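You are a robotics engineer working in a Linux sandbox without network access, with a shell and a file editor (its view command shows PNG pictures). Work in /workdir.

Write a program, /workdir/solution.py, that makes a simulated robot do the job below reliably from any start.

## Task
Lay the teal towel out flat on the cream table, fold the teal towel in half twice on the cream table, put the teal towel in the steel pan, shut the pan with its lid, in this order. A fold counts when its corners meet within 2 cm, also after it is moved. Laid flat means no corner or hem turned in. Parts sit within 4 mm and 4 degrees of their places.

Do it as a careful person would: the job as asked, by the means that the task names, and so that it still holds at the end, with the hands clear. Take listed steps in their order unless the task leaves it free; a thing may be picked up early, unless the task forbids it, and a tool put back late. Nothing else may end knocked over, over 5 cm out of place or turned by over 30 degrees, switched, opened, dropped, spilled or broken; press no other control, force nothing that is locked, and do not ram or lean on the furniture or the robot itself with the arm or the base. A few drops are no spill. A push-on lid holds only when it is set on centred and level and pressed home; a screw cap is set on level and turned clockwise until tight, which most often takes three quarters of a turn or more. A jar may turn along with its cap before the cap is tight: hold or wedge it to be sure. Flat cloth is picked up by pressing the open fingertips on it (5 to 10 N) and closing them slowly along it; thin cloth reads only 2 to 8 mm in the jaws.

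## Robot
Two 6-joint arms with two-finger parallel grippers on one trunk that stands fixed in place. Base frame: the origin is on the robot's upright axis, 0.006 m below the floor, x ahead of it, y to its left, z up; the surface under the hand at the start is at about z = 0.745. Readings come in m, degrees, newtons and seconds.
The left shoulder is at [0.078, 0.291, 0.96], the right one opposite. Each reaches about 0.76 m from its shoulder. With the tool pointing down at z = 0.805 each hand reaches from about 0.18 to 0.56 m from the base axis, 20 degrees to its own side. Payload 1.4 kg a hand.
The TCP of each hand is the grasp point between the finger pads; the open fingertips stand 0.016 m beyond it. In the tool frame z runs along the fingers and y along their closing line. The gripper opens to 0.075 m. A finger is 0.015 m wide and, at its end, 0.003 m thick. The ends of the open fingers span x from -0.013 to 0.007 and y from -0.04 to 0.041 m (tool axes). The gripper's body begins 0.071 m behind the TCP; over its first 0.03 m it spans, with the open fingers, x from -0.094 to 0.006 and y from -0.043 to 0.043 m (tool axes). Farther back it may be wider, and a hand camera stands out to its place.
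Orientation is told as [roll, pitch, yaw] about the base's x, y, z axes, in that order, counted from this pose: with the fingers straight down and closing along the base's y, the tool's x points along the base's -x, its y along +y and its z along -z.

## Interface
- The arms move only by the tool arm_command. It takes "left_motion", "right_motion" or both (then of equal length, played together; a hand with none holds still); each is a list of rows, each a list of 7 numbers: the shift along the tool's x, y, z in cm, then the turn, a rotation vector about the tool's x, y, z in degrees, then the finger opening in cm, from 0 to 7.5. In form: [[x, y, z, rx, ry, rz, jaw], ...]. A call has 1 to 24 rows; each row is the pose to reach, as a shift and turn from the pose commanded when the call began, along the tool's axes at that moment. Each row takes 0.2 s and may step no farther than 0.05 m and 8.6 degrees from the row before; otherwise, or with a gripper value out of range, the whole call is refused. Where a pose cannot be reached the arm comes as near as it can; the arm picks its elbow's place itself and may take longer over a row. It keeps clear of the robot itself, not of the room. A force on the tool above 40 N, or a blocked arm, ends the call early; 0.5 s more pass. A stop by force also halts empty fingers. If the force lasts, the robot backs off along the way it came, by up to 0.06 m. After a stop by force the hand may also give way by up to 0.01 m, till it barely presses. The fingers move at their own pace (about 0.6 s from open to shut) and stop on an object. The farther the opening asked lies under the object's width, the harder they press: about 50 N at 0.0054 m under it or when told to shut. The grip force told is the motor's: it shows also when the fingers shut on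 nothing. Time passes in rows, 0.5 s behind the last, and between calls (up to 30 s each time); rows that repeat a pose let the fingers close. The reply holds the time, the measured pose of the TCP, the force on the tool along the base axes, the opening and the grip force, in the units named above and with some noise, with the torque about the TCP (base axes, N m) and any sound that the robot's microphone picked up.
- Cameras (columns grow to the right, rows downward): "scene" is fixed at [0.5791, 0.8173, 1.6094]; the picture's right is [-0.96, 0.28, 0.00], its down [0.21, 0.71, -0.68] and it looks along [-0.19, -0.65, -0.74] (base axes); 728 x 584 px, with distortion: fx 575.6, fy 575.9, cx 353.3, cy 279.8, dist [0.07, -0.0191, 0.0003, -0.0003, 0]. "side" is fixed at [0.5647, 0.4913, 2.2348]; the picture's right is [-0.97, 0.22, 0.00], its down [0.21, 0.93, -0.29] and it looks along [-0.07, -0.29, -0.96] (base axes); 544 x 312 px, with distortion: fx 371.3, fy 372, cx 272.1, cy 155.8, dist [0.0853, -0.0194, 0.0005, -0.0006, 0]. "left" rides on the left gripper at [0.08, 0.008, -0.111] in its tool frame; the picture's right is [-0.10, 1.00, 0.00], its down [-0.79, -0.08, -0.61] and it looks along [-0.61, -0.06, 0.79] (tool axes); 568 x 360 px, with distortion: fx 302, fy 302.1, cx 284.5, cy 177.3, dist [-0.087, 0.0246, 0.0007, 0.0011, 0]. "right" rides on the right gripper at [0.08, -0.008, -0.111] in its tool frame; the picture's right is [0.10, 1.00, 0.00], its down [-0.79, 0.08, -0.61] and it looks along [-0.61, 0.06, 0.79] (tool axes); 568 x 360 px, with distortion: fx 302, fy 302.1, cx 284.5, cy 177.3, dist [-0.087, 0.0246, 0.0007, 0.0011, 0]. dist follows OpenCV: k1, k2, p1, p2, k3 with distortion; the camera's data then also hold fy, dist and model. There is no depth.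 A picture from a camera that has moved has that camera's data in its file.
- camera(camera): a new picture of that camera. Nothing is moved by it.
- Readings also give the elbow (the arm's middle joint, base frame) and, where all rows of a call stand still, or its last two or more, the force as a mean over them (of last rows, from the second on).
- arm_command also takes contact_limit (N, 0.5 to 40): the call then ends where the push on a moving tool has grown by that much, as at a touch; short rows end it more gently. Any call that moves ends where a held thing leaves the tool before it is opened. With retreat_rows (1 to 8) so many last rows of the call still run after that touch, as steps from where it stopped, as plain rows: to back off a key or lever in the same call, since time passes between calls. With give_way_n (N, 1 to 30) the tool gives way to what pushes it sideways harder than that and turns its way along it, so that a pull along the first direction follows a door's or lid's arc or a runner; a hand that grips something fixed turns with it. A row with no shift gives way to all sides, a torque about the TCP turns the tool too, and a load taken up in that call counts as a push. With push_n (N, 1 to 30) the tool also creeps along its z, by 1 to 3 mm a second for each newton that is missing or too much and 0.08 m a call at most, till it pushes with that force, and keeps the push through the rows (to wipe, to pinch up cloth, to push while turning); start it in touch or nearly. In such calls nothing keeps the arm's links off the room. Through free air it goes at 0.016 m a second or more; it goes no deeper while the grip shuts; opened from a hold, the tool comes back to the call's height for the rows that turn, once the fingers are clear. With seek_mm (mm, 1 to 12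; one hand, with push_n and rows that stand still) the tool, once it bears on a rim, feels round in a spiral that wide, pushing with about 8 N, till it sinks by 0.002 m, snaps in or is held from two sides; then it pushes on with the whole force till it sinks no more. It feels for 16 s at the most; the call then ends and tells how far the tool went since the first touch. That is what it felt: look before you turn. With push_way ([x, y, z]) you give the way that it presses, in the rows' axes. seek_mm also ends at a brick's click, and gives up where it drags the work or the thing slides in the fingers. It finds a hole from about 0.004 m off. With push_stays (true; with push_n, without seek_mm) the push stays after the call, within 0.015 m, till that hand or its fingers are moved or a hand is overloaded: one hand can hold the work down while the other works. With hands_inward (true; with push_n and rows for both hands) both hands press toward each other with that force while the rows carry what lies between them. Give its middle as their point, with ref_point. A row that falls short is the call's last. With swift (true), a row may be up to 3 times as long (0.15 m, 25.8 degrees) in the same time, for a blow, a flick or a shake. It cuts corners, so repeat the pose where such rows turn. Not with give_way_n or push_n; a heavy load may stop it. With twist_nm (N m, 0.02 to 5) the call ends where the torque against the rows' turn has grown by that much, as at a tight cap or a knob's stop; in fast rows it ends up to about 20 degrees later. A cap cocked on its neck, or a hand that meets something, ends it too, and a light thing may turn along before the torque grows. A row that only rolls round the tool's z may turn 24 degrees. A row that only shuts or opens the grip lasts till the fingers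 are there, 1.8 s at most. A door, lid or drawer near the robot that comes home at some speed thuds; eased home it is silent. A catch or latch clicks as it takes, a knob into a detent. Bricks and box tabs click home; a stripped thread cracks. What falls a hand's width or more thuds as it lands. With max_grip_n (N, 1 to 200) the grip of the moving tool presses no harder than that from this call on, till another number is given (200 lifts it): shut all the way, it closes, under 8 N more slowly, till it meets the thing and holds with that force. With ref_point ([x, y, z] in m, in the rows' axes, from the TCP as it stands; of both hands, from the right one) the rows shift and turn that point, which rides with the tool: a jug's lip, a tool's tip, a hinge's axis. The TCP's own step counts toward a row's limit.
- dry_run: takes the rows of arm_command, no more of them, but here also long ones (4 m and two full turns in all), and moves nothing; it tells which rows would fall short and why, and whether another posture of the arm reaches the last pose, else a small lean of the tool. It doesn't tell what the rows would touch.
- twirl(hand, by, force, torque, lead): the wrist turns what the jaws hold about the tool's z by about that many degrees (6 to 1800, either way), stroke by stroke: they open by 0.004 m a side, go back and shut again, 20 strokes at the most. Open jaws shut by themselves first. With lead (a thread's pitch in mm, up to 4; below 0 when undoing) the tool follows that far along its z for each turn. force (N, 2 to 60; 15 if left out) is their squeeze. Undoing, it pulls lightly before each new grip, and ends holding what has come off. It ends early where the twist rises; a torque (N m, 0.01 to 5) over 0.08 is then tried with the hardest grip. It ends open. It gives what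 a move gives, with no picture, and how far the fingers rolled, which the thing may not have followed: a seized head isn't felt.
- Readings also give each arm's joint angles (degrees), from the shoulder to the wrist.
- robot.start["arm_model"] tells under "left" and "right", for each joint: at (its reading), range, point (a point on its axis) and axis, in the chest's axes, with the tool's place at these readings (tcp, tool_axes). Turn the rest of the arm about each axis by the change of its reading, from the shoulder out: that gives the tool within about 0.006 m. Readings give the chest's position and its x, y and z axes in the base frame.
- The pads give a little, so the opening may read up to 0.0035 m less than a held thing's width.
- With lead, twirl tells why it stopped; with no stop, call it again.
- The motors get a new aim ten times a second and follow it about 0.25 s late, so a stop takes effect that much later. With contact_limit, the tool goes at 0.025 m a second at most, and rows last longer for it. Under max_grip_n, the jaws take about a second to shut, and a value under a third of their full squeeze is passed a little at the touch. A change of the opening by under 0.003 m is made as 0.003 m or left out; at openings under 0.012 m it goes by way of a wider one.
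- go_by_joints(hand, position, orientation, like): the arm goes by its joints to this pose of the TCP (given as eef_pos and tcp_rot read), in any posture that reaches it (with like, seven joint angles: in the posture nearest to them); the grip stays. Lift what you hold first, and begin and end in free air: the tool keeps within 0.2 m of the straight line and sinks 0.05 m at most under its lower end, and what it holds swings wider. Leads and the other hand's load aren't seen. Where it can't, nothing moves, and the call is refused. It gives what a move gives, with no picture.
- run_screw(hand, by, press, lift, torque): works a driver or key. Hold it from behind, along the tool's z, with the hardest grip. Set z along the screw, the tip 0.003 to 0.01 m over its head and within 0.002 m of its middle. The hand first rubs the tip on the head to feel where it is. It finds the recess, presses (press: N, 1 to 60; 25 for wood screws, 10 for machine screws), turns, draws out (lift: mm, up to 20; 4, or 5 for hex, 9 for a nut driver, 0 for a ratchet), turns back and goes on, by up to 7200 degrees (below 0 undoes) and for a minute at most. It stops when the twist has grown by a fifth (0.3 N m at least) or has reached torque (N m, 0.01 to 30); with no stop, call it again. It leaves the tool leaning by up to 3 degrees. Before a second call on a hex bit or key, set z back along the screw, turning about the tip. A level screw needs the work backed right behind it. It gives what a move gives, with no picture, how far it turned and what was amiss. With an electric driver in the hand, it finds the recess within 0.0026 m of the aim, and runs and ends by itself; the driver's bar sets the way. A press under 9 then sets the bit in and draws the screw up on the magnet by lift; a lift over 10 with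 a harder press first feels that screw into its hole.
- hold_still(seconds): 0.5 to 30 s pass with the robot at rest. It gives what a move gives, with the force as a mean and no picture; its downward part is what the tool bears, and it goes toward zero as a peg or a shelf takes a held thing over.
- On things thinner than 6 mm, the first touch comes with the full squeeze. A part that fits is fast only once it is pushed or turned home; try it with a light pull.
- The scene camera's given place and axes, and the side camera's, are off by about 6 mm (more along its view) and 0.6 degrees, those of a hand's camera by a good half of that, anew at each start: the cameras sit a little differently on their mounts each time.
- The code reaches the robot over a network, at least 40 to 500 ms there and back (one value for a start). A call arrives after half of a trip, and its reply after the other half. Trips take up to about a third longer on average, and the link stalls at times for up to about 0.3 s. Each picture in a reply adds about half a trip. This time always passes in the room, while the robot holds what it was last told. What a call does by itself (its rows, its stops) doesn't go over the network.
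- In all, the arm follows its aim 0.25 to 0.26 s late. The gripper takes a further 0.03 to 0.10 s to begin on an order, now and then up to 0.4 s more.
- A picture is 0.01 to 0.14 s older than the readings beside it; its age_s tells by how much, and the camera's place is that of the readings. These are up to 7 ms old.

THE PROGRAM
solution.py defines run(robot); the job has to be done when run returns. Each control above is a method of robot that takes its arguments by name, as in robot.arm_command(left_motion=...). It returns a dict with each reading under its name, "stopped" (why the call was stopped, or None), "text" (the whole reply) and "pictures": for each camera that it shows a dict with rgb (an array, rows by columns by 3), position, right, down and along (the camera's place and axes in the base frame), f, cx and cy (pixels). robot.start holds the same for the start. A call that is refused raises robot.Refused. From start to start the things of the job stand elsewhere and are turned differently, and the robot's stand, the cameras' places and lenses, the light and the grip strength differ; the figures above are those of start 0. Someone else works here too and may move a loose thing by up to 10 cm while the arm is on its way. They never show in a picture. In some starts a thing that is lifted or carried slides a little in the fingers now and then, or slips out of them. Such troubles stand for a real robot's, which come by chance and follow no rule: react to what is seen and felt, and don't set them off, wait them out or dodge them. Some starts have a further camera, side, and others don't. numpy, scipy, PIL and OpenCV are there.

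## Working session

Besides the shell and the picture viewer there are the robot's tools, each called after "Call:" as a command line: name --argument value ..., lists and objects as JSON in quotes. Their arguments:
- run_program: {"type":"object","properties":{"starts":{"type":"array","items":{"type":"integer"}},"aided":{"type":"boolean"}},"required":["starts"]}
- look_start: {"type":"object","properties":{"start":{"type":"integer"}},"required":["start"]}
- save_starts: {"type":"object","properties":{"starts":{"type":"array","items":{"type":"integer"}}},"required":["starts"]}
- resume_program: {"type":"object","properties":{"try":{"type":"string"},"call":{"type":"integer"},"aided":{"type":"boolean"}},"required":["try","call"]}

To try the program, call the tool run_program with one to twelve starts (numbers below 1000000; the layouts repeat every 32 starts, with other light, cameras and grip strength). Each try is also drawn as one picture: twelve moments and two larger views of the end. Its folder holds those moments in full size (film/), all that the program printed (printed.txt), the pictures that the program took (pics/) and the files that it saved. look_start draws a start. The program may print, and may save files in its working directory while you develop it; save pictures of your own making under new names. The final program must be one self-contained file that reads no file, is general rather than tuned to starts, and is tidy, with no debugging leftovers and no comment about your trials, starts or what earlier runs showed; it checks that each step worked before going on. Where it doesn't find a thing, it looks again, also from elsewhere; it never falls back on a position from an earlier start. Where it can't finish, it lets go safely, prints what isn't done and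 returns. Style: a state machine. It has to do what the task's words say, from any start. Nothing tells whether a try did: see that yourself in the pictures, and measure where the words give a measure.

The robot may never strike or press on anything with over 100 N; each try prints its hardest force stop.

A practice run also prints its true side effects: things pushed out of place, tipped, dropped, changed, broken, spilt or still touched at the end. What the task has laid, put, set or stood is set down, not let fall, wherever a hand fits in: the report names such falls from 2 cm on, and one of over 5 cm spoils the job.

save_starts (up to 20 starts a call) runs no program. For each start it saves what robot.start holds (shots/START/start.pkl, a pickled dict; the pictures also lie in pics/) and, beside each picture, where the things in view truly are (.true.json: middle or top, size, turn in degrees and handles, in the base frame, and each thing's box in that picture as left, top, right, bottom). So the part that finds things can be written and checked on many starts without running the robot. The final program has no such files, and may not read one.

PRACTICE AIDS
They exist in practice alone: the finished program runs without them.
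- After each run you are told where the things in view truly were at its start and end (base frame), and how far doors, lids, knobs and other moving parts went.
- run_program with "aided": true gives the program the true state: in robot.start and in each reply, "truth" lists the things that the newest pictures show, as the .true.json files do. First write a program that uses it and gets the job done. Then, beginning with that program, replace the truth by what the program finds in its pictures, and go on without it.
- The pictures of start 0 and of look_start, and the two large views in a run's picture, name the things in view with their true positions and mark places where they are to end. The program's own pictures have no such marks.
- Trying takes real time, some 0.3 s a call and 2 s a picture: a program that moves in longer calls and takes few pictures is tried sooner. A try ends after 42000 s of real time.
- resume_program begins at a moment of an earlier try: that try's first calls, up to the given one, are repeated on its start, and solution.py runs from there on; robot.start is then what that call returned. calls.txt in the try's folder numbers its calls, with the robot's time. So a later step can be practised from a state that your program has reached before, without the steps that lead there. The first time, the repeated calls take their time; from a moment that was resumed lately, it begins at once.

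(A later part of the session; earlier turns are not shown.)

```bash
cd /workdir && cat src/80_job.py
```

```text
# ---------------------------------------------------------------- the job

NOTHING_TO_MEASURE = (ValueError, IndexError, cv2.error)  # raised where a picture lacks what is measured in it


class State(Enum):
    CALIBRATE = auto()
    MOVE_PAN = auto()
    CLEAR_SITE = auto()
    INSPECT = auto()
    GRAB = auto()
    TAKE_TAIL = auto()
    HAND_OVER = auto()
    STRETCH = auto()
    TAKE_FLAP = auto()
    TAKE_HEM = auto()
    LAY_OUT = auto()
    SMOOTH = auto()
    FOLD_ONCE = auto()
    UNFOLD = auto()
    FOLD_AGAIN = auto()
    CHECK_FOLD = auto()
    DRAG_NEAR = auto()
    STOW = auto()
    CHECK_PAN = auto()
    FETCH_LID = auto()
    SHUT_PAN = auto()
    CHECK_LID = auto()
    FREE_LID = auto()
    RECOVER = auto()
    GIVE_UP = auto()
    DONE = auto()


class Job:
    """The state machine. Each state is the method of its name, which gives the next state."""

    MOST_VISITS, MOST_LID_VISITS, MOST_SECONDS = 200, 20, 8000
    MOST_OFFSET, MOST_SPREAD = 0.0135, 0.0195  # between corners, after the first and after the second fold
    LEAST_HANG, DIAGONAL_HANG = 0.27, 0.445

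    def __init__(self, robot):
        self.body = Body(robot)
        self.scene = Scene(self.body)
        self.hands = Hands(self.body, self.scene)
        self.bundle = Bundle(self.body, self.scene, self.hands)
        self.pan = Pan(self.body, self.scene, self.hands)
        self.lid = Lid(self.body, self.scene, self.hands)
        self.state = State.CALIBRATE
        self.visits = Counter()
        self.failures = []        # the states that have failed since the last fold, in their order
        self.site = None          # where the towel is worked on
        self.shape = None         # the towel as it was last inspected
        self.folds = 0            # how many folds it should have
        self.holder = None        # the hand that has held it longer
        self.hang = 0.0           # how far it hung from that hand
        self.tails = 0            # how many lowest corners were taken since it was picked up
        self.hems = []            # the long sides by which it has been laid out: 1 the far one, -1 the near one
        self.end = -1             # the end at which the four corners meet: 1 the left one, -1 the right one
        self.laid = None          # the place of the twice folded towel; its x axis points to the side with the hems
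        self.covered = {}         # where each hand saw its lower corners before the others were laid on them
        self.overhang = 0.0       # how far the upper layers stood out over the lowest one on the table
        self.missed = []          # where the towel was last tried to be picked up
        self.smoothed = self.stowed = False

    def run(self):
        while self.state is not State.DONE:
            self.visits[self.state] += 1
            if self.is_hopeless():
                self.state = State.GIVE_UP
            try:
                self.state = getattr(self, self.state.name.lower())()
            except (StepFailed, *NOTHING_TO_MEASURE) as failure:
                self.report(failure)
                self.failures.append(self.state)
                self.state = State.DONE if self.state is State.GIVE_UP else State.RECOVER

    # ---- helpers

    def report(self, news):
        print(f"{self.body.readings['t']:.0f} s, {self.state.name}: {news}")

    def is_hopeless(self):
        return (self.visits[self.state] > self.MOST_VISITS
                or self.visits[State.FETCH_LID] + self.visits[State.FREE_LID] > self.MOST_LID_VISITS
                or self.body.readings["t"] > self.MOST_SECONDS and self.folds < 2)

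    def both(self, *steps, aside=0.0):
        """Ways for both hands from steps of (x on the site, height, span between them), as far as they reach."""
        def places(x, height, span):
            pair = {hand: self.site.to_base([x, aside + SIDE[hand] * span / 2, height]) for hand in HANDS}
            too_far = x > -0.1 and any(length(pair[hand] - SHOULDER[hand]) > 0.71 for hand in HANDS)
            return places(x - 0.01, height, span) if too_far else pair

        return {hand: np.array([places(*step)[hand] for step in steps]) for hand in HANDS}

    def pointing(self, degrees):
        """Yaws that make held corners point outward, by that angle from straight ahead."""
        return {hand: self.site.yaw + SIDE[hand] * degrees * DEG + self.hands.corner_yaw[hand] for hand in HANDS}

    def outline(self, pictures, height, whole=False):
        return Outline(pictures, self.scene.table_z + height, self.site.p, 0.65, whole)

    def side_view(self, hand, stack):
        """The same layers as seen from low down beyond their end, where the lowest one shows; None if they can't be."""
        picture = self.scene.low_view(hand, stack.corner, stack.out)
        with suppress(StepFailed):
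            return picture and Stack(picture, self.scene.table_z + 0.003, stack.corner, stack.out, stack.side)

    def pair(self, hand, corner, out, side, radius=0.05):
        """The outer of two corners that the first fold has brought together, and how far inward of it the other is."""
        above = Stack(self.scene.close_view(hand, corner), self.scene.table_z + 0.008, corner, out, side, radius)
        corner, offset, low = above.corner, np.ptp(above.corners(0.024, CLOTH / 2) @ side), self.side_view(hand, above)
        dbg_pair(above.corner, out, side, offset, low and low.notch())
        if low:
            corner, offset = corner + side * ((low.corner - corner) @ side) / 2, max(offset, low.notch())
        return corner, offset

    def corner_spread(self, shape):
        """How far apart the four corners of the twice folded towel are, as most of three looks from above show."""
        corner, out, stacks = shape.corners[1, self.end], self.end * shape.along, []
        self.laid = level_pose(corner - TOWEL_HALF / 2 @ [shape.across, out], self.scene.table_z, shape.yaw)
        hand, tilt = self.scene.nearer_hand(corner), 0.0 if self.in_pan() else 0.15
        for slant in (tilt * out - 0.12 * shape.across, -0.05 * out, tilt * out + 0.1 * shape.across):
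            stacks.append(Stack(self.scene.close_view(hand, corner, slant),
                                self.scene.table_z + 0.014, corner, out, shape.across))
        gap = np.median([spread(np.vstack([stack.corners(0.045, 0.01), *self.covered.get(hand, [])]))
                         for stack in stacks])
        self.covered, last = {}, stacks[-1]
        dbg("stacks", [mm(spread(stack.corners(0.045, 0.01))) for stack in stacks], [mm(stack.notch()) for stack in stacks], mm(outside(self.scene.places["pan"], OUTER_HALF, last.corner)))
        if not self.in_pan():
            self.overhang = (self.side_view(HANDS[self.end < 0], last) or last).notch()
            dbg_stack(gap, shape, self.end, last.notch(), self.overhang, 0)
            return max(gap, self.overhang)
        # The walls hide the tip of a corner that touches them, and bar the view under a top layer that covers all.
        at_wall = outside(self.scene.places["pan"], OUTER_HALF, last.corner) > -0.013
        dbg_stack(gap, shape, self.end, last.notch(), None, 0)
        return max(gap + (0.004 if at_wall else 0.0007), last.notch(), self.overhang + 0.0085 if gap < 0.0128 else 0.0)

    def corners_meet(self, shape):
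        gap = self.corner_spread(shape)
        self.report(f"the corners lie within {1000 * gap:.0f} mm")
        return gap < self.MOST_SPREAD

    def in_pan(self):
        return outside(self.scene.places["pan"], OUTER_HALF, self.laid.p[:2]) < 0

    def pinch_hem(self, hem):
        """Pinch both corners of a long side."""
        self.hems.append(hem)
        for hand in HANDS:
            out = unit(hem * self.shape.across + SIDE[hand] * self.shape.along)
            self.hands.pinch_tip(hand, self.shape.corners[hem, SIDE[hand]], out)

    def begin_anew(self):
        self.folds, self.hems = 0, []
        return State.INSPECT

    def hanging_length(self, hand):
        """How far the towel hangs down from a hand, as the other hand sees it; the scene camera adds depth."""
        body, tip, other = self.body, self.body.tip(hand), OTHER[hand]
        body.travel({other: np.r_[bearing(tip - SHOULDER[other]), WATCHING]}, JAW_OPEN)
        body.wait(1.0)
        pictures, grid = [body.look(name) for name in ("scene", other)], plan_grid(tip, 0, 0.12, 0.008)
        depth = (grid - tip[:2]) @ unit((tip - pictures[1].camera.p)[:2])
        for drop in np.arange(0.52, 0.15, -0.005):
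            afar, close = (sample(p.towel, p.project(at_height(grid, tip[2] - drop))) > 0 for p in pictures)
            if np.sum(close & (afar & (depth < 0.06) | (np.abs(depth + 0.03) < 0.01))) >= 4:
                dbg("hang", mm(drop), mm(tip - true_corners()[true_corners()[:, 2].argmin()]))
                return max(drop, self.LEAST_HANG)
        return self.LEAST_HANG

    # ---- states: getting ready

    def calibrate(self):
        for hand in HANDS:
            self.body.draw_in(hand)
        self.scene.calibrate()
        return State.MOVE_PAN if self.pan.wants_pull() else State.CLEAR_SITE

    def move_pan(self):
        """Draw the pan from under the robot's deck, or in from the limit of the arm's reach."""
        self.scene.find("pan")
        if self.pan.wants_pull():
            self.pan.pull()
            return State.MOVE_PAN
        return State.FETCH_LID if self.stowed else State.CLEAR_SITE

    def clear_site(self):
        """Choose where to work, and move the lid aside if it is in the way."""
        scene = self.scene
        picture = scene.overview((scene.places["lid"].p + scene.places["pan"].p) / 2)
        self.site = choose_site(scene.table, scene.places["pan"])
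        move = self.lid.plan_parking(self.site, self.outline(scene.showing_towel([picture]), 0.025, whole=True))
        if move is None:
            return State.INSPECT
        self.lid.shift(move)
        return State.CLEAR_SITE

    def inspect(self):
        """See how the towel lies, and decide from that what comes next."""
        scene, site = self.scene, self.site
        pictures = [scene.overview(site.p)]
        if self.folds < 2:
            views = [scene.view(hand, site.to_base([-0.03, SIDE[hand] * 0.14, 0]), 0.4) for hand in HANDS]
            pictures += [line_up(view, pictures[0], site.p + UP * CLOTH * (0.6 + self.folds)) for view in views]
        else:
            pictures += [scene.view("right", self.laid.p, 0.4)]
        pictures = scene.showing_towel(pictures)

        def shape_seen(beside=None):
            return Shape(scene.survey(pictures, CLOTH / 2 * 2 ** self.folds, site.p, beside), site.yaw)

        laid_down = self.folds or self.hems
        self.shape = shape = shape_seen(scene.places["pan"] if laid_down else None)
        dbg_shape(shape)
        self.folds = next((folds for folds in range(self.folds, 0, -1) if shape.is_neat(folds)), 0)
        if self.folds == 2:
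            return State.CHECK_FOLD
        if self.folds == 1:
            return State.UNFOLD if self.failures.count(State.FOLD_AGAIN) > 1 else State.FOLD_AGAIN
        if length(choose_site(scene.table, scene.places["pan"]).p - site.p) > 0.025:
            return State.CLEAR_SITE
        if abs(shape.yaw - site.yaw) < 20 * DEG:
            if not self.smoothed and shape.outline.area > 0.112 and min(shape.widths) < 0.285:
                return State.SMOOTH
            if shape.is_neat(0):
                return State.FOLD_ONCE
        if abs(shape.yaw - site.yaw) < 45 * DEG and shape.open_hem(self.hems):
            return State.TAKE_HEM
        self.shape = shape_seen() if laid_down else shape
        return State.GRAB

    # ---- states: spreading the towel

    def grab(self):
        """Pinch the heap where it sticks out and a hand gets at it easily; failing that, anywhere."""
        outline, hands = self.shape.outline, self.hands
        tips = [outline.tip(heading(angle)) for angle in np.arange(0, 360, 30) * DEG]
        inner = [(spot, None) for spot in outline.cells[::len(outline.cells) // 40 + 1]
                 if outline.angle_at(spot, 0.025) > 6]

        def cost(option):
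            hand, (spot, out) = option
            crowding = max(0.0, 0.06 - abs(outside(self.scene.places["pan"], OUTER_HALF, spot)))
            overhang = max(0.0, outside(self.scene.table, TABLE_HALF, spot) + 0.02)
            return (0.1 * outline.angle_at(spot) + (out is None) + abs(length(spot - SHOULDER[hand][:2]) - 0.36)
                    + 5 * (crowding + overhang + max(0.0, 0.26 - spot[0]))
                    + 0.6 * sum(length(spot - tried) < 0.05 for tried in self.missed))

        for hand, (spot, out) in sorted(itertools.product(HANDS, tips + inner), key=cost):
            if hands.gets_at(hand, spot if out is None else spot - 0.04 * out):
                self.missed.append(spot)
                self.body.travel({OTHER[hand]: rest_posture(OTHER[hand], 10 * DEG)})
                if out is None:
                    hands.pinch_spot(hand, spot)
                else:
                    hands.pinch_tip(hand, spot, out)
                self.holder, self.tails, self.missed, self.hems = hand, 0, [], []
                return State.TAKE_TAIL
        raise StepFailed("the towel is out of reach")

    def take_tail(self):
        """Let the towel hang, trail its lowest corner out on the table, and pinch that with the other hand."""
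        body, hands, site, hand, other = self.body, self.hands, self.site, self.holder, OTHER[self.holder]
        homeward = np.clip(-SIDE[hand] * site.p[1] - 0.03, 0, 0.12)
        start, end = site.to_base([[-0.04, SIDE[hand] * (y + homeward), 0] for y in (-0.17, 0.2)])[:, :2]
        start = self.scene.handy_spot(start, {hand: 0.6, other: 0.46})
        for _ in range(3):
            end = self.scene.handy_spot(start + 0.37 * unit(end - start), {hand: 0.58}, clear_of=())
        way = unit(end - start)
        hands.carry({hand: [body.tip(hand) + UP * 0.05]
                     + [at_height(start + 0.13 * way, site.p[2] + z) for z in (0.36, 0.57)]},
                    0.5, self.pointing(135))
        self.hang = self.hanging_length(hand)
        body.travel({other: rest_posture(other, 15 * DEG)})
        travel = np.linspace(0, length(end - start), 4)
        heights = np.sqrt(np.maximum((self.hang + np.array([0.04, -0.03, -0.035, -0.035])) ** 2 - travel ** 2,
                                     0.12 ** 2))
        path = np.column_stack([start + travel[:, None] * way, site.p[2] + heights])
        hands.carry({hand: np.vstack([path, at_height(end, site.p[2] + min(heights[-1], 0.19))])}, 0.6)

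        def tail():
            return self.outline([self.scene.view(other, start + 0.08 * way, 0.33)], CLOTH, whole=True).tip(-way)

        self.tails += 1
        if self.hang > self.DIAGONAL_HANG or self.tails > 1:
            tip, out = tail()
            if length(tip - end) > 0.27 and hands.gets_at(other, tip - 0.05 * out):
                hands.pinch_lone_tip(other, tip, out)
< truncated lines 293-353 >
...loat))
        self.hands.let_go({hand: site.axes @ [0, SIDE[hand] * 0.03, 0.1]})
        self.hands.pinch_tip(hand, tips[hand], outs[hand])
        self.hems = [-1]
        return State.LAY_OUT

    def take_hem(self):
        self.pinch_hem(self.shape.open_hem(self.hems))
        return State.LAY_OUT

    def lay_out(self):
        """Let the towel hang from a long side, draw it out over the table, and smooth the held corners."""
        hands, hem = self.hands, self.hems[-1]
        hands.carry(self.both((0, 0.2, 0.31), (0.03 - 0.14 * hem, 0.34, 0.33)), 0.6, self.pointing(90 - 45 * hem))
        span = hands.tighten(0.47)
        dbg("span", span)
        if not 0.315 < span < 0.435:
            raise StepFailed("the hands don't hold a long side")
        steps = ((-0.21, 0.3), (-0.2, 0.26), (-0.12, 0.23), (-0.02, 0.185), (0.075, 0.1), (0.15, 0.02))
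        hands.carry(self.both(*[(0.035 + x * hem, height, span) for x, height in steps]), 0.5)
        hands.put_down({hand: (self.site.axes @ [hem * 0.03, SIDE[hand] * 0.025, 0])[:2] for hand in HANDS})
        self.smoothed = False
        return State.INSPECT

    def smooth(self):
        """Draw the corners of one long side outward, which takes the last ridges out."""
        shape, self.smoothed = self.shape, True
        spots = {side: {hand: shape.corners[side, SIDE[hand]] - 0.022 * (side * shape.across + SIDE[hand] * shape.along)
                        for hand in HANDS}
                 for side in (1, -1)}
        lies_near = self.site.from_base(at_height(shape.centre, 0))[0] < 0.01
        side = 1 if lies_near and all(itertools.starmap(self.hands.gets_at, spots[1].items())) else -1
        self.hands.smooth(spots[side],
                          {hand: 0.035 * side * shape.across + 0.012 * SIDE[hand] * shape.along for hand in HANDS})
        return State.INSPECT

    # ---- states: folding

    def fold_once(self):
        """Lift the towel by the middles of its short sides, so that it hangs doubled, and draw it down on the table."""
        body, hands, site, corners = self.body, self.hands, self.site, self.shape.corners
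        for hand in HANDS:
            hands.pinch_middle(hand, corners[-1, SIDE[hand]], corners[1, SIDE[hand]])
        span = length(body.tip("left") - body.tip("right"))
        room = {name: outside(place, OUTER_HALF, border(site.p, site.yaw, TOWEL_HALF)).min()
                for name, place in self.scene.places.items()}
        aside = (-max(0.0, min(0.065 - room["lid"], room["pan"] - 0.012))
                 if site.p[1] > -0.05 else max(0.0, room["lid"] - 0.01))
        hands.carry(self.both((0.02, 0.12, span), (0.07, 0.2, span), aside=aside), 0.5,
                    {hand: body.yaw(hand) + site.yaw - self.shape.yaw for hand in HANDS})
        span = hands.tighten(0.46)
        # While the hems land, the fingers point ahead; else the upper layer, inside the bend, comes out longer.
        steps = np.array([(0.14, 0.17, 80), (0.13, 0.14, 80), (0.06, 0.112, 80),
                          (0.01, 0.075, 65), (-0.04, 0.035, 45), (-0.09, 0.02, 28)])
        nearer = np.clip(site.p[0] - 0.415, 0, 0.05)
        hands.carry(self.both(*[(x - nearer, height, span) for x, height, _ in steps], aside=aside), 0.4,
                    tipping=np.outer(steps[:, 2] * DEG, -site.axes[:, 1]))
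        aways = {hand: [(body.aimed_pose(hand).shifted(site.axes @ [x, SIDE[hand] * 0.005, z]), 0.04)
                        for x, z in ((-0.008, 0.02), (-0.008, 0.05), (0.02, 0.12))] for hand in HANDS}
        body.move({hand: [(None, 0.025), (None, 0.04)] + aways[hand] for hand in HANDS}, 0.4)
        self.folds, self.failures, self.hems = 1, [], []
        return State.INSPECT

    def unfold(self):
        """Pinch the corners of the upper layer alone, to lay the doubled towel out again."""
        self.folds, self.hems = 0, []
        self.pinch_hem(1)
        if max(map(self.body.opening, HANDS)) > Hands.THICK:
            raise StepFailed("the lower layer came along")
        return State.LAY_OUT

    def plan_second_fold(self):
        """The grip, how far it drags the towel so that the hands can work at the other end, and its tilt there."""
        hands, corners, options = self.hands, self.shape.corners, []
        stower = self.bundle.stower()
        for hand, lean in itertools.product(HANDS, (0, 6, -6, 12, 20)):
            grip = EndGrip(hand, int(SIDE[hand]), lean * DEG)
            out = unit(corners[1, grip.end] - corners[1, -grip.end])
            inward = grip.end * leftward(out)
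            if hands.can_take(grip, corners[1, grip.end] + inward * grip.FROM_CORNER, out):
                for drag in np.arange(0.03, 0.36, 0.01):
                    corner = corners[1, -grip.end] + out * drag
                    crease = corner + out * TOWEL_HALF[1] + np.outer(np.linspace(0, TOWEL_HALF[0], 8), inward)
                    room = min(outside(place, OUTER_HALF, crease).min() for place in self.scene.places.values())
                    cost = 1.5 * abs(lean) + 600 * max(0.0, 0.012 - room) + 10 * drag
                    options += [(cost + (tilt + 40) ** 2 / 35 + 12 * (taker != stower),
                                 grip, out, inward, corner, tilt, taker)
                                for tilt in range(-40, -9, 5) for taker in (stower, hand)]
        for _, grip, out, inward, corner, tilt, taker in sorted(options, key=lambda option: option[0]):
            place = level_pose(corner + TOWEL_HALF / 2 @ [inward, out] + 0.015 * unit(corner - SHOULDER[taker][:2]),
                               self.scene.table_z, bearing(-inward))
            if (hands.can_lay(grip, corner + inward * grip.FROM_CORNER - 0.005 * out, 0.024, bearing(out), tilt)
                    and any(self.bundle.grips(taker, -grip.end, place))):
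                return grip, out, corner, tilt
        raise StepFailed("the towel lies out of reach for the second fold")

    def fold_again(self):
        """Lay one end of the doubled towel on the other."""
        body, scene, hands, corners = self.body, self.scene, self.hands, self.shape.corners
        grip, out, target, tilt = self.plan_second_fold()
        hand, other, inward, angle = grip.hand, OTHER[grip.hand], grip.end * leftward(out), bearing(out)
        corner, upper_offset = self.pair(hand, corners[1, grip.end], out, -inward)
        if upper_offset > self.MOST_OFFSET:
            return State.UNFOLD
        hands.take_end(grip, corner, out)
        dbg_held(hand, out)
        start, top = body.tip(hand)[:2], target + inward * grip.FROM_CORNER + out * 0.3
        hands.carry_end(grip, [(start, 0.025, angle, grip.TILT), (start + out * 0.04, 0.02, angle, grip.TILT),
                               (0.7 * start + 0.3 * top + out * 0.03, 0.11, angle, 20), (top, 0.21, angle, 0)], 0.5)
        target, lower_offset = self.pair(other, target, -out, -inward, 0.11)
        body.travel({other: rest_posture(other, 10 * DEG)})

        def descent(*steps):
            goal = grip.letting_go(target + inward * (lower_offset - upper_offset) / 2, out, body.opening(hand))
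            return [(goal + out * way, height, angle, share * tilt) for way, height, share in steps]

        hands.carry_end(grip, [(top, 0.21, angle, 0), *descent((0.128, 0.14, 0.6), (0.055, 0.075, 1))], 0.4)
        # The last of the way goes by this hand's own camera, which errs as its fingers do.
        before = target
        with suppress(StepFailed):
            outline = self.outline([scene.without_walls(body.look(hand))], 1.6 * CLOTH)
            seen = outline.corner(-out - inward, target, 0.035)
            target = seen if length(seen - target) < 0.018 else target
        dbg("fold2", hand, round(grip.lean / DEG), tilt, mm(target), "shift", mm([(target - before) @ -out, (target - before) @ -inward]), "open", body.opening(hand))
        hands.carry_end(grip, descent((0.048, 0.07, 1), (0.013, 0.04, 1), (0, 0.024, 1)), 0.4)
        dbg_held(hand, out)
        both_layers = body.opening(hand) > 0.0031
        hands.release(hand, -out, ((0, 0.01), (0, 0.01), (0.02, 0.014), (0.025, 0.08)), 0.03)
        if not both_layers:
            return self.begin_anew()
        self.folds, self.failures, self.end = 2, [], -grip.end
        self.covered = {name: [seen, seen + inward * lower_offset] for name, seen in ((other, before), (hand, target))}
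        self.laid = level_pose(target + TOWEL_HALF / 2 @ [inward, out], scene.table_z, bearing(-inward))
        return State.INSPECT

    def check_fold(self):
        return State.STOW if self.corners_meet(self.shape) else self.begin_anew()

    # ---- states: the pan

    def drag_near(self):
        """Draw the folded towel to where the hand that can reach the pan gets at it."""
        grip, goal = self.bundle.plan_drag(self.end, self.laid)
        dbg("drag", grip, mm(goal.p - self.laid.p), round(goal.yaw / DEG))
        self.bundle.drag(grip, self.laid, goal)
        self.laid = goal
        return State.INSPECT

    def stow(self):
        """Carry the folded towel by its open corner, and lay it down along the pan."""
        bundle = self.bundle
        self.scene.find("pan")
        plan = bundle.plan(bundle.grips(bundle.stower(), self.end, self.laid))
        if plan is None:
            return State.DRAG_NEAR
        grip, goal, poses = plan
        dbg("stow", grip, mm(goal.p), round(goal.yaw / DEG), round(bundle.landing(grip, goal)[0]))
        place = bundle.take(grip, self.laid)
        if self.body.opening(grip.hand) < bundle.FULL:
            bundle.let_go(grip)
            raise StepFailed("the fingers didn't get hold of all layers")
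        self.folds = 0
        bundle.lift(grip, place, poses[0])
        if self.scene.has_moved("pan"):
            plan = bundle.plan([grip])
            if plan is None:
                raise StepFailed("the pan has been moved")
            _, goal, poses = plan
        bundle.lay(grip, poses)
        dbg_end("off", grip, goal)
        self.laid, self.folds = goal, 2
        return State.CHECK_PAN

    def check_pan(self):
        """All of the towel has to lie inside the pan, still folded."""
        scene = self.scene
        pan = scene.find("pan")
        pictures = [scene.without_walls(scene.view("right", pan.p + self.laid.axes[:, 0] * x, 0.42))
                    for x in (-0.05, 0.06)]
        shape = Shape(self.outline(pictures, 2 * CLOTH), self.laid.yaw)
        dbg_shape(shape)
        dbg("inpan", mm(self.laid.from_base(at_height(shape.centre, 0))[:2] * [1, self.end]), round(wrap(shape.yaw - self.laid.yaw) / DEG) * self.end, len(shape.outline.cut_off))
        if not shape.is_neat(2) or shape.size[1] > 0.243:  # a layer that has slipped sticks out a little
            self.report("the towel has come unfolded")
            self.bundle.squeeze = 24
        elif outside(pan, OUTER_HALF, shape.outline.cells).max() < 0 and self.corners_meet(shape):
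            self.stowed = True
            return State.FETCH_LID
        return self.begin_anew()

    def fetch_lid(self):
        """Bring the lid to where one hand can take it to the pan with ease."""
        if self.pan.wants_pull():
            return State.MOVE_PAN
        if self.pan.is_under_deck():
            return State.GIVE_UP
        self.scene.find("lid")
        direct = self.lid.plan_to_pan()
        relay = None if direct and direct.cost < 0.8 else self.lid.plan_relay(direct)
        if relay:
            self.lid.shift(relay)
            return State.FETCH_LID
        if direct is None:
            raise StepFailed("the lid is out of reach")
        return State.SHUT_PAN

    def shut_pan(self):
        self.body.travel({"left": rest_posture("left", 30 * DEG)})
        self.scene.find("pan")
        move = self.lid.plan_to_pan()
        if move is None:
            return State.FETCH_LID
        self.lid.shut(move)
        return State.CHECK_LID

    def check_lid(self):
        """The lid was felt to sink home; see that it has stayed there, and take the hands clear."""
        knob = self.lid.knob_over_pan()
        dbg_final()
        if knob is not None and length((knob - self.scene.places["pan"].p)[:2]) > 0.06:
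            return State.FREE_LID
        for hand in HANDS:
            self.body.draw_in(hand)
        return State.DONE

    def free_lid(self):
        """If the lid has come to lie on the pan without being seated, take it back to the table."""
        knob = None if self.lid.lies_on_table() else self.lid.knob_over_pan()
        if knob is not None:
            pan = self.scene.places["pan"].p[:2]
            x, y = pan + 0.39 * unit([0.4, 0.1] - pan)
            self.lid.take_off(knob, (max(x, 0.38), y))
        return State.FETCH_LID

    # ---- states: when something went wrong

    def recover(self):
        """Put down what is held, draw the arms in, and go on from what has been done so far."""
        self.free_hands()
        if self.scene.table is None:
            return State.CALIBRATE
        if self.stowed:
            return State.FREE_LID
        failed = self.failures[-1]
        if self.failures.count(failed) % 3 == 0:
            self.begin_anew()
        if self.folds == 0:
            return State.CLEAR_SITE
        return State.CHECK_PAN if self.folds == 2 and self.in_pan() else State.INSPECT

    def give_up(self):
        steps = ("lay the towel out flat and fold it", "fold it again", "put it in the pan", "shut the pan")
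        print("Not done: " + "; ".join(steps[self.folds + self.stowed:]))
        self.free_hands()
        return State.DONE

    def free_hands(self):
        """First the empty hands, so that they are out of the way of the others."""
        body = self.body
        holding = [hand for hand in HANDS if body.holds(hand) and self.failures[-1:] != [State.MOVE_PAN]]
        self.withdraw([hand for hand in HANDS if hand not in holding])
        with suppress(StepFailed):
            if holding and body.opening(holding[0]) > Lid.KNOB_WIDTHS[0]:
                self.lid.put_back(holding[0])
            elif holding:
                self.put_back(holding)
        self.withdraw(holding)

    def raised(self, hand, height):
        """The place of the fingertips, if they rise to at least that height."""
        tip = self.body.tip(hand)
        return at_height(tip, max(tip[2], self.scene.table_z + height))

    def withdraw(self, hands):
        for hand in hands:
            with suppress(StepFailed):
                self.hands.let_go({hand: self.raised(hand, 0.16) - self.body.tip(hand)})
        for hand in hands:
            self.body.draw_in(hand)

    def put_back(self, holding):
        """Lay the towel down on the site."""
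        ways = self.both(*(((0, 0.45, -0.2), (0, 0.03, 0.26)) if len(holding) == 1 else
                           ((-0.02, 0.3, 0.24), (0.02, 0.03, 0.24))))
        self.hands.carry({hand: np.vstack([self.raised(hand, 0.1), ways[hand]]) for hand in holding}, 0.5)


def run(robot):
    Job(robot).run()
```

```bash
cd /workdir && sed -n 288,356p src/80_job.py
```

```text
        self.tails += 1
        if self.hang > self.DIAGONAL_HANG or self.tails > 1:
            tip, out = tail()
            if length(tip - end) > 0.27 and hands.gets_at(other, tip - 0.05 * out):
                hands.pinch_lone_tip(other, tip, out)
                return State.STRETCH
        hands.carry({hand: [at_height(end + 0.02 * way, site.p[2] + 0.035)]})
        hands.let_go({hand: UP * 0.12})
        body.travel({hand: rest_posture(hand, 15 * DEG)}, JAW_OPEN)
        tip, out = tail()
        self.holder = other if hands.gets_at(other, tip - 0.07 * out) else hand
        if self.holder == hand:
            body.travel({other: rest_posture(other, 15 * DEG)})
        hands.pinch_lone_tip(self.holder, tip, out)
        return State.TAKE_TAIL

    def hand_over(self):
        """Go on with the corner just taken, and give up the older grip."""
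        old, new = self.holder, OTHER[self.holder]
        side = SIDE[old]
        self.hands.carry({new: self.site.to_base([[-0.04, -side * 0.05, 0.36]]),
                          old: self.site.to_base([[-0.04, side * 0.15, 0.36 - 0.4 * self.hang]])},
                         yaws=self.pointing(135))
        self.hands.let_go({old: self.site.axes @ [0, side * 0.09, 0.03]})
        self.body.travel({old: rest_posture(old, 10 * DEG)}, JAW_OPEN)
        self.holder = new
        return State.TAKE_TAIL

    def stretch(self):
        """Pull the towel taut between the hands: the span tells whether they hold opposite corners."""
        self.hands.carry(self.both((-0.06, 0.28, 0.3), (-0.11, 0.3, 0.36)), yaws=self.pointing(110))
        span = self.hands.tighten(0.55)
        dbg("span", span)
        if span > 0.45:
            return State.TAKE_FLAP
        if self.tails < 5:
            return State.HAND_OVER
        raise StepFailed("the hands don't get hold of opposite corners")

    def take_flap(self):
        """Lay the towel down along its diagonal, and move one hand to the corner of the half that lies on top."""
        body, site = self.body, self.site
        span = length(body.tip("left") - body.tip("right"))
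        farther = OTHER[self.scene.nearer_hand(site.p)]
        usual = site.to_base([-0.045, SIDE[farther] * 0.097, 0])
        ahead, aside, _ = at_height(self.scene.handy_spot(usual, {farther: 0.48}) - usual[:2], 0) @ site.axes
        self.hands.carry(self.both((-0.13 + ahead / 2, 0.25, span), (-0.03 + ahead, 0.18, span),
                                   (0.14 + ahead, 0.04, span), aside=aside))
        pictures = [body.look(name) for name in HANDS + ("scene",)]
        outline, ends = self.outline(pictures, CLOTH), {hand: body.tip(hand)[:2] for hand in HANDS}
        along = unit(ends["left"] - ends["right"])
        outs = {hand: unit(leftward(along) + SIDE[hand] * 0.25 * along) for hand in HANDS}
        tips = {hand: sum(ends.values()) / 2 + 0.185 * leftward(along) + SIDE[hand] * 0.097 * along for hand in HANDS}
        for hand in HANDS:
            with suppress(StepFailed):
                corner = outline.corner(outs[hand], tips[hand], 0.08)
                if np.all(length(outline.cut_off - corner) > 0.012):
                    tips[hand] = corner

        def contrast(hand):
            way = unit(ends[OTHER[hand]] - SIDE[hand] * 0.03 * along - tips[hand])
            return sum(hem_contrast(p, site.p[2] + 1.5 * CLOTH, tips[hand] + 0.14 * way, tips[hand] + 0.24 * way)
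                       for p in pictures)

        hand = max(HANDS, key=contrast)
        dbg("contrast", np.array([contrast(h) for h in HANDS], float))
        self.hands.let_go({hand: site.axes @ [0, SIDE[hand] * 0.03, 0.1]})
        self.hands.pinch_tip(hand, tips[hand], outs[hand])
        self.hems = [-1]
```

```bash
cd /workdir && cat src/70_cloth.py
```

```text
# ---------------------------------------------------------------- handling cloth

def finger_pose(point, axes, out, jaw):
    """The pose that has the tip of the finger on the side out at the point."""
    return tip_pose(point, axes).shifted(-axes[:, 1] * np.sign(axes[:2, 1] @ out) * (jaw / 2 + 0.003))


def firmness(pose):
    """The share of the usual force with which a hand presses down; a leaning one skids if it presses hard."""
    return float(np.interp(length(pose.axes[:2, 2]), (0.25, 0.53), (1, 0.45)))


@dataclass
class EndGrip:
    """A grip across an end (1 the left one, -1 the right one) of the doubled towel, near its open corner."""
    hand: str
    end: int
    lean: float

    TILT, FROM_CORNER = 28, 0.048
    HELD_FROM_CORNER = 0.043
    # How far beyond the edge the outer finger is, and the opening: a narrow one, so that no hump gets into it.
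    BITE = np.vstack([np.linspace((0.01, 0.038), (-0.014, 0.035), 6), np.linspace((-0.016, 0.028), (-0.027, 0.0), 5)])

    def axes(self, out_angle, tilt):
        """For an end that points that way; tilt (degrees) points the fingers into the towel."""
        return tool_axes(out_angle - self.end * np.pi / 2, self.lean, -self.end * tilt * DEG)

    def letting_go(self, corner, out, opening):
        """Where the fingertips have to open for the held corners to come down on that one, at the other end.

        The wider the fingers stand, the more cloth is between them.
        """
        return (corner + self.end * leftward(out) * self.HELD_FROM_CORNER
                + out * (9 * (min(opening, 0.005) - 0.0037) - 0.03 * self.lean))

    def closing(self, edge, out, z):
        """The poses and openings through which the outer finger sweeps the table."""
        return [(finger_pose(at_height(edge + out * beyond, z), self.axes(bearing(out), self.TILT), out, jaw), jaw)
                for beyond, jaw in self.BITE]


class Hands:
    """Pinching, carrying and letting go of cloth."""

    PINCH_JAW, HOVER, SQUEEZE = 0.045, 0.09, 40
    FIRM, THICK = 0.0022, 0.0068  # openings: of a sure pinch, of a wad

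    def __init__(self, body, scene):
        self.body, self.scene = body, scene
        self.corner_yaw = dict.fromkeys(HANDS, np.pi)  # each hand's yaw, from the way in which its corner points

    def fits(self, hand, pose, jaw):
        """Whether the hand can press on the table there; a nearly straight arm would skid."""
        return (all(self.body.reaches(hand, pose.shifted(UP * rise)) for rise in (-0.015, 0.04))
                and posture_for(hand, pose)[2] > 50 * DEG and self.scene.gap_to_things(pose, jaw) > 0.006)

    def grip_pose(self, hand, spot, yaw, strictness=1):
        """A pose with both fingertips on the spot, as near to that yaw, or else to its opposite, as can be."""
        point = at_height(spot, self.scene.floor(spot))
        options = itertools.product((0, 180), range(-90, 91, 15), range(-32, 41, 4))
        for flip, swerve, lean in sorted(options, key=lambda o: 0.1 * o[0] + strictness * abs(o[1]) + 2.5 * abs(o[2])):
            pose = tip_pose(point, tool_axes(yaw + (flip + swerve) * DEG, lean * DEG))
            if self.fits(hand, pose, self.PINCH_JAW) and all(
                    self.body.has_room(hand, pose.shifted(-back * pose.axes[:, 2])) for back in (0, self.HOVER)):
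                return pose
        raise StepFailed("a part of the towel is out of reach")

    def gets_at(self, hand, spot):
        point, yaw = at_height(spot, self.scene.floor(spot)), bearing(spot - SHOULDER[hand][:2])
        return any(self.fits(hand, tip_pose(point, tool_axes(yaw, lean * DEG)), self.PINCH_JAW)
                   for lean in range(-32, 41, 8))

    def hover(self, hand, grip, height=CLOTH, walls=True):
        """Bring the open hand over a grip and see the towel from there, with or without the pan's walls."""
        spot = grip.to_base(TIP)
        self.body.go_to(hand, grip.shifted(-self.HOVER * grip.axes[:, 2]), JAW_OPEN)
        picture = self.body.look(hand)
        return Outline([picture if walls else self.scene.without_walls(picture)],
                       spot[2] + height - CLOTH / 2, spot, 0.3)

    def press(self, hand, steps, forces, squeeze=SQUEEZE):
        """Press the open fingertips on the table, shut them through these steps of (pose, opening), and rise a little.

        The second force is for the shutting: more, so that they don't ride up.
        False if they stuck on the way, and were shut where they stood.
        """
        body, (grip, jaw) = self.body, steps[0]
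        push = {"push_way": (-grip.axes[2]).tolist(), "max_grip_n": squeeze}
        body.go_to(hand, grip.shifted(UP * 0.04), jaw)
        body.sink(hand, grip, jaw, (0.025, 0.016, 0.008, 0.0))
        body.play({hand: [(None, jaw)] * 4}, push_n=forces[0], **push)
        offset = body.aimed_pose(hand).p - grip.p
        push["push_n"] = forces[1]
        swept = body.play({hand: [(pose.shifted(offset), opening) for pose, opening in steps[1:]]}, **push)
        for _ in range(0 if swept else 2):
            if body.play({hand: [(None, body.opening(hand) / 2), (None, 0.0), (None, 0.0)]}, **push):
                break
        self.ease_off(hand, steps[-1][0].p[2] + 0.025)
        return swept

    def pinch(self, hand, grip):
        self.press(hand, [(grip, jaw) for jaw in np.linspace(self.PINCH_JAW, 0, 9)],
                   (8 * firmness(grip), 14 * firmness(grip)))
        return self.body.opening(hand) > self.FIRM

    def ease_off(self, hand, z, jaw=0.0):
        """Rise from a press, which has moved the aim down by an unknown way."""
        body = self.body
        goal = Pose(at_height(body.pose(hand).p, z), body.aimed_pose(hand).axes)
        body.aim[hand] = Pose(at_height(body.aim[hand].p, body.read_pose(hand).p[2] - 0.015), body.aim[hand].axes)
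        for _ in range(3):
            body.move({hand: [(goal, jaw)]}, 0.4)
            if body.pose(hand).p[2] > z - 0.008:
                break

    def carrying_pose(self, hand, point, yaw, tip_over):
        """As near to that yaw and tipping as the arm gets, and higher than the point if a thing is in the way."""
        radial = bearing(point - SHOULDER[hand])
        upright = tool_axes(radial + np.clip(wrap(yaw - radial), -100 * DEG, 100 * DEG))
        for rise in np.arange(0, 0.1, 0.01):
            try:
                pose = self.body.reaching_pose(hand, point + UP * rise, turn(tip_over) @ upright)
            except StepFailed:
                pose = self.body.reaching_pose(hand, point + [0.015, 0, rise], turn(tip_over / 2) @ upright)
            if self.scene.gap_to_things(pose, 0.05) > 0.008:
                break
        return pose

    def carry(self, ways, speed=0.7, yaws=None, tipping=None):
        """Take the fingertips through points, turning each hand to its yaw by the end.

        The hands are upright, unless tipping gives a rotation vector for each point.
        """
        body, paths = self.body, {}
        for hand, way in ways.items():
            points = refined(np.vstack([body.aimed_pose(hand).to_base(TIP), way]))
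            tips = np.zeros_like(points) if tipping is None else refined(np.vstack([np.zeros(3), tipping]))
            radial = bearing(points[[0, -1]] - SHOULDER[hand])
            ends = np.array([body.yaw(hand), body.yaw(hand) if yaws is None else yaws[hand]])
            turning = np.linspace(*(radial + wrap(ends - radial)), len(points) + 1)[1:]
            paths[hand] = [self.carrying_pose(hand, *step) for step in zip(points, turning, tips)]
        self.guide(paths, speed)

    def end_poses(self, grip, steps):
        """The poses for steps of (place, height, way in which the gripped end points, tilt in degrees)."""
        rows = refined(np.array([np.r_[xy, self.scene.table_z + height, angle, tilt]
                                 for xy, height, angle, tilt in steps]))
        return [self.body.reaching_pose(grip.hand, row[:3], grip.axes(*row[3:])) for row in rows]

    def carry_end(self, grip, steps, speed):
        self.guide({grip.hand: self.end_poses(grip, steps)}, speed)

    def guide(self, paths, speed):
        """Go through poses without losing what is held. Where an arm falls short of one, go on to the next."""
        body = self.body
        held = [hand for hand in HANDS if body.holds(hand)]
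        while all(paths.values()):
            done = body.move({hand: [(pose, None) for pose in path] for hand, path in paths.items()}, speed)
            if not all(map(body.holds, held)):
                raise StepFailed("something slipped out of the fingers")
            if done:
                return
            if body.readings["stopped"]:
                raise StepFailed("an arm was held up")
            passed = max(np.argmin([length(pose.p - body.pose(hand).p) for pose in path])
                         for hand, path in paths.items())
            paths = {hand: path[passed + 1:] for hand, path in paths.items()}

    def tighten(self, most):
        """Part the hands until the towel between them holds them back; gives the span that keeps it just taut."""
        body = self.body
        while True:
            aimed = body.aimed_pose("left").to_base(TIP) - body.aimed_pose("right").to_base(TIP)
            span = length(body.tip("left") - body.tip("right"))
            if length(aimed) > min(most, span + 0.02):
                return span + 0.008
            parted = body.play({hand: [(body.aimed_pose(hand).shifted(SIDE[hand] * 0.007 * unit(aimed)), None)]
                                for hand in HANDS})
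            if not parted or not all(map(body.holds, HANDS)):
                raise StepFailed("the towel slipped")

    def let_go(self, aways, jaw=0.05):
        """Open these hands and take each away by its shift."""
        body = self.body
        body.move({hand: [(None, jaw / 2), (None, jaw), (body.aimed_pose(hand).shifted(away / 3), jaw)]
                   for hand, away in aways.items()}, 0.4)
        self.carry({hand: [body.tip(hand) + away * 2 / 3] for hand, away in aways.items()})

    def put_down(self, strokes, first_jaw=0.0, last_jaw=PINCH_JAW):
        """Lower the fingertips onto the cloth, open them there while each hand makes its stroke, and rise."""
        body, paths = self.body, {}
        for hand, stroke in strokes.items():
            pose = body.aimed_pose(hand)
            sunk = self.scene.floor(body.tip(hand)) - 0.003 - pose.to_base(TIP)[2]
            paths[hand] = [(pose, None)]
            for share in np.linspace(0, 1, 7):
                step, jaw = (pose.shifted(at_height(share * stroke, sunk)),
                             np.interp(share, (0, 0.7), (first_jaw, last_jaw)))
                paths[hand].append((step if self.scene.gap_to_things(step, jaw) > 0.003 else paths[hand][-1][0], jaw))
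        body.play(paths, 0.4)
        body.move({hand: [(path[-1][0].shifted(UP * rise), last_jaw) for rise in (0.02, 0.1)]
                   for hand, path in paths.items()}, 0.6)

    def pinch_spot(self, hand, spot):
        grip = self.grip_pose(hand, spot, bearing(spot - SHOULDER[hand][:2]))
        self.hover(hand, grip)
        if not self.pinch(hand, grip):
            raise StepFailed("the fingers didn't get hold of the towel")

    def pinch_tip(self, hand, tip, out):
        """Pinch a corner that sticks out, looking again from just above it; gives the corner as last seen."""
        for inset, twist in ((0.04, 0), (0.047, 0), (0.04, 45), (0.045, 90)):
            for _ in range(3):
                seen = tip
                tip, out = self.hover(hand, self.grip_pose(hand, tip - out * inset, bearing(-out))).tip(out, tip)
                if length(tip - seen) < 0.02:
                    break
            if self.pinch(hand, self.grip_pose(hand, tip - out * inset, bearing(-out) + twist * DEG)):
                self.corner_yaw[hand] = self.body.yaw(hand) - bearing(out)
                return tip, out
        raise StepFailed("the fingers didn't get hold of a corner")

    def pinch_lone_tip(self, hand, tip, out):
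        """As pinch_tip; if other layers come with the corner, draw it out from under them and pinch it anew."""
        tip, out = self.pinch_tip(hand, tip, out)
        if self.body.opening(hand) > self.THICK:
            self.put_down({hand: 0.03 * out}, 0.03)
            tip, out = self.hover(hand, self.grip_pose(hand, tip - 0.02 * out, bearing(-out))).tip(out, tip)
            self.smooth({hand: tip - 0.014 * out}, {hand: 0.05 * out})
            self.pinch_tip(hand, tip + 0.03 * out, out)

    def pinch_middle(self, hand, near, far):
        """Pinch the hem halfway between two corners."""
        along = unit(far - near)
        out = SIDE[hand] * leftward(along)
        for inset in (0.017, 0.022):
            outline = self.hover(hand, self.grip_pose(hand, (near + far) / 2 - inset * out, bearing(-out), 6))
            near, far = outline.corner(out - along, near), outline.corner(out + along, far)
            spot = outline.edge(out, (near + far) / 2 + 0.0028 * along) - inset * out
            if self.pinch(hand, self.grip_pose(hand, spot, bearing(-out), 6)):
                return
        raise StepFailed("the fingers didn't get hold of a hem")

    def smooth(self, spots, strokes):
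        """Set the fingertips on these spots of the towel and draw them along."""
        for hand, spot in spots.items():
            grip = self.grip_pose(hand, spot, bearing(spot - SHOULDER[hand][:2]))
            self.body.go_to(hand, grip.shifted(UP * 0.04), 0.01)
        self.put_down(strokes, 0.01, 0.01)

    def can_take(self, grip, edge, out):
        return all(self.fits(grip.hand, pose, jaw + 0.01)
                   for pose, jaw in grip.closing(edge, out, self.scene.table_z)[::8])

    def can_lay(self, grip, place, height, angle, tilt):
        return self.fits(grip.hand,
                         tip_pose(at_height(place, self.scene.table_z + height), grip.axes(angle, tilt)), 0.04)

    def take_end(self, grip, corner, out):
        """Close the fingers across an end, one under both layers and one on top."""
        hand, inward = grip.hand, grip.end * leftward(out)
        spot = at_height(corner + inward * grip.FROM_CORNER, self.scene.table_z)
        for tries_left in (2, 1, 0):
            outline = self.hover(hand, tip_pose(spot, grip.axes(bearing(out), 0)), 1.4 * CLOTH)
            edge = outline.edge(out, outline.corner(out - inward, corner) + inward * grip.FROM_CORNER)
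            swept = self.press(hand, grip.closing(edge, out, spot[2]), (2 + tries_left, 8 + tries_left))
            dbg("took 2", self.body.opening(hand), swept)
            if (swept or not tries_left) and 0.0036 < self.body.opening(hand) < self.THICK:
                return
            self.let_go({hand: at_height(0.045 * out, 0.06)})
        raise StepFailed("the fingers didn't get hold of both layers")

    def release(self, hand, way, steps, jaw):
        """Open the fingers, and take them through steps of (distance that way, rise)."""
        pose = self.body.aimed_pose(hand)
        self.body.move({hand: [(pose.shifted(at_height(ahead * way, rise)), jaw) for ahead, rise in steps]}, 0.25)
        self.carry({hand: [self.body.tip(hand) + UP * 0.05]})
```

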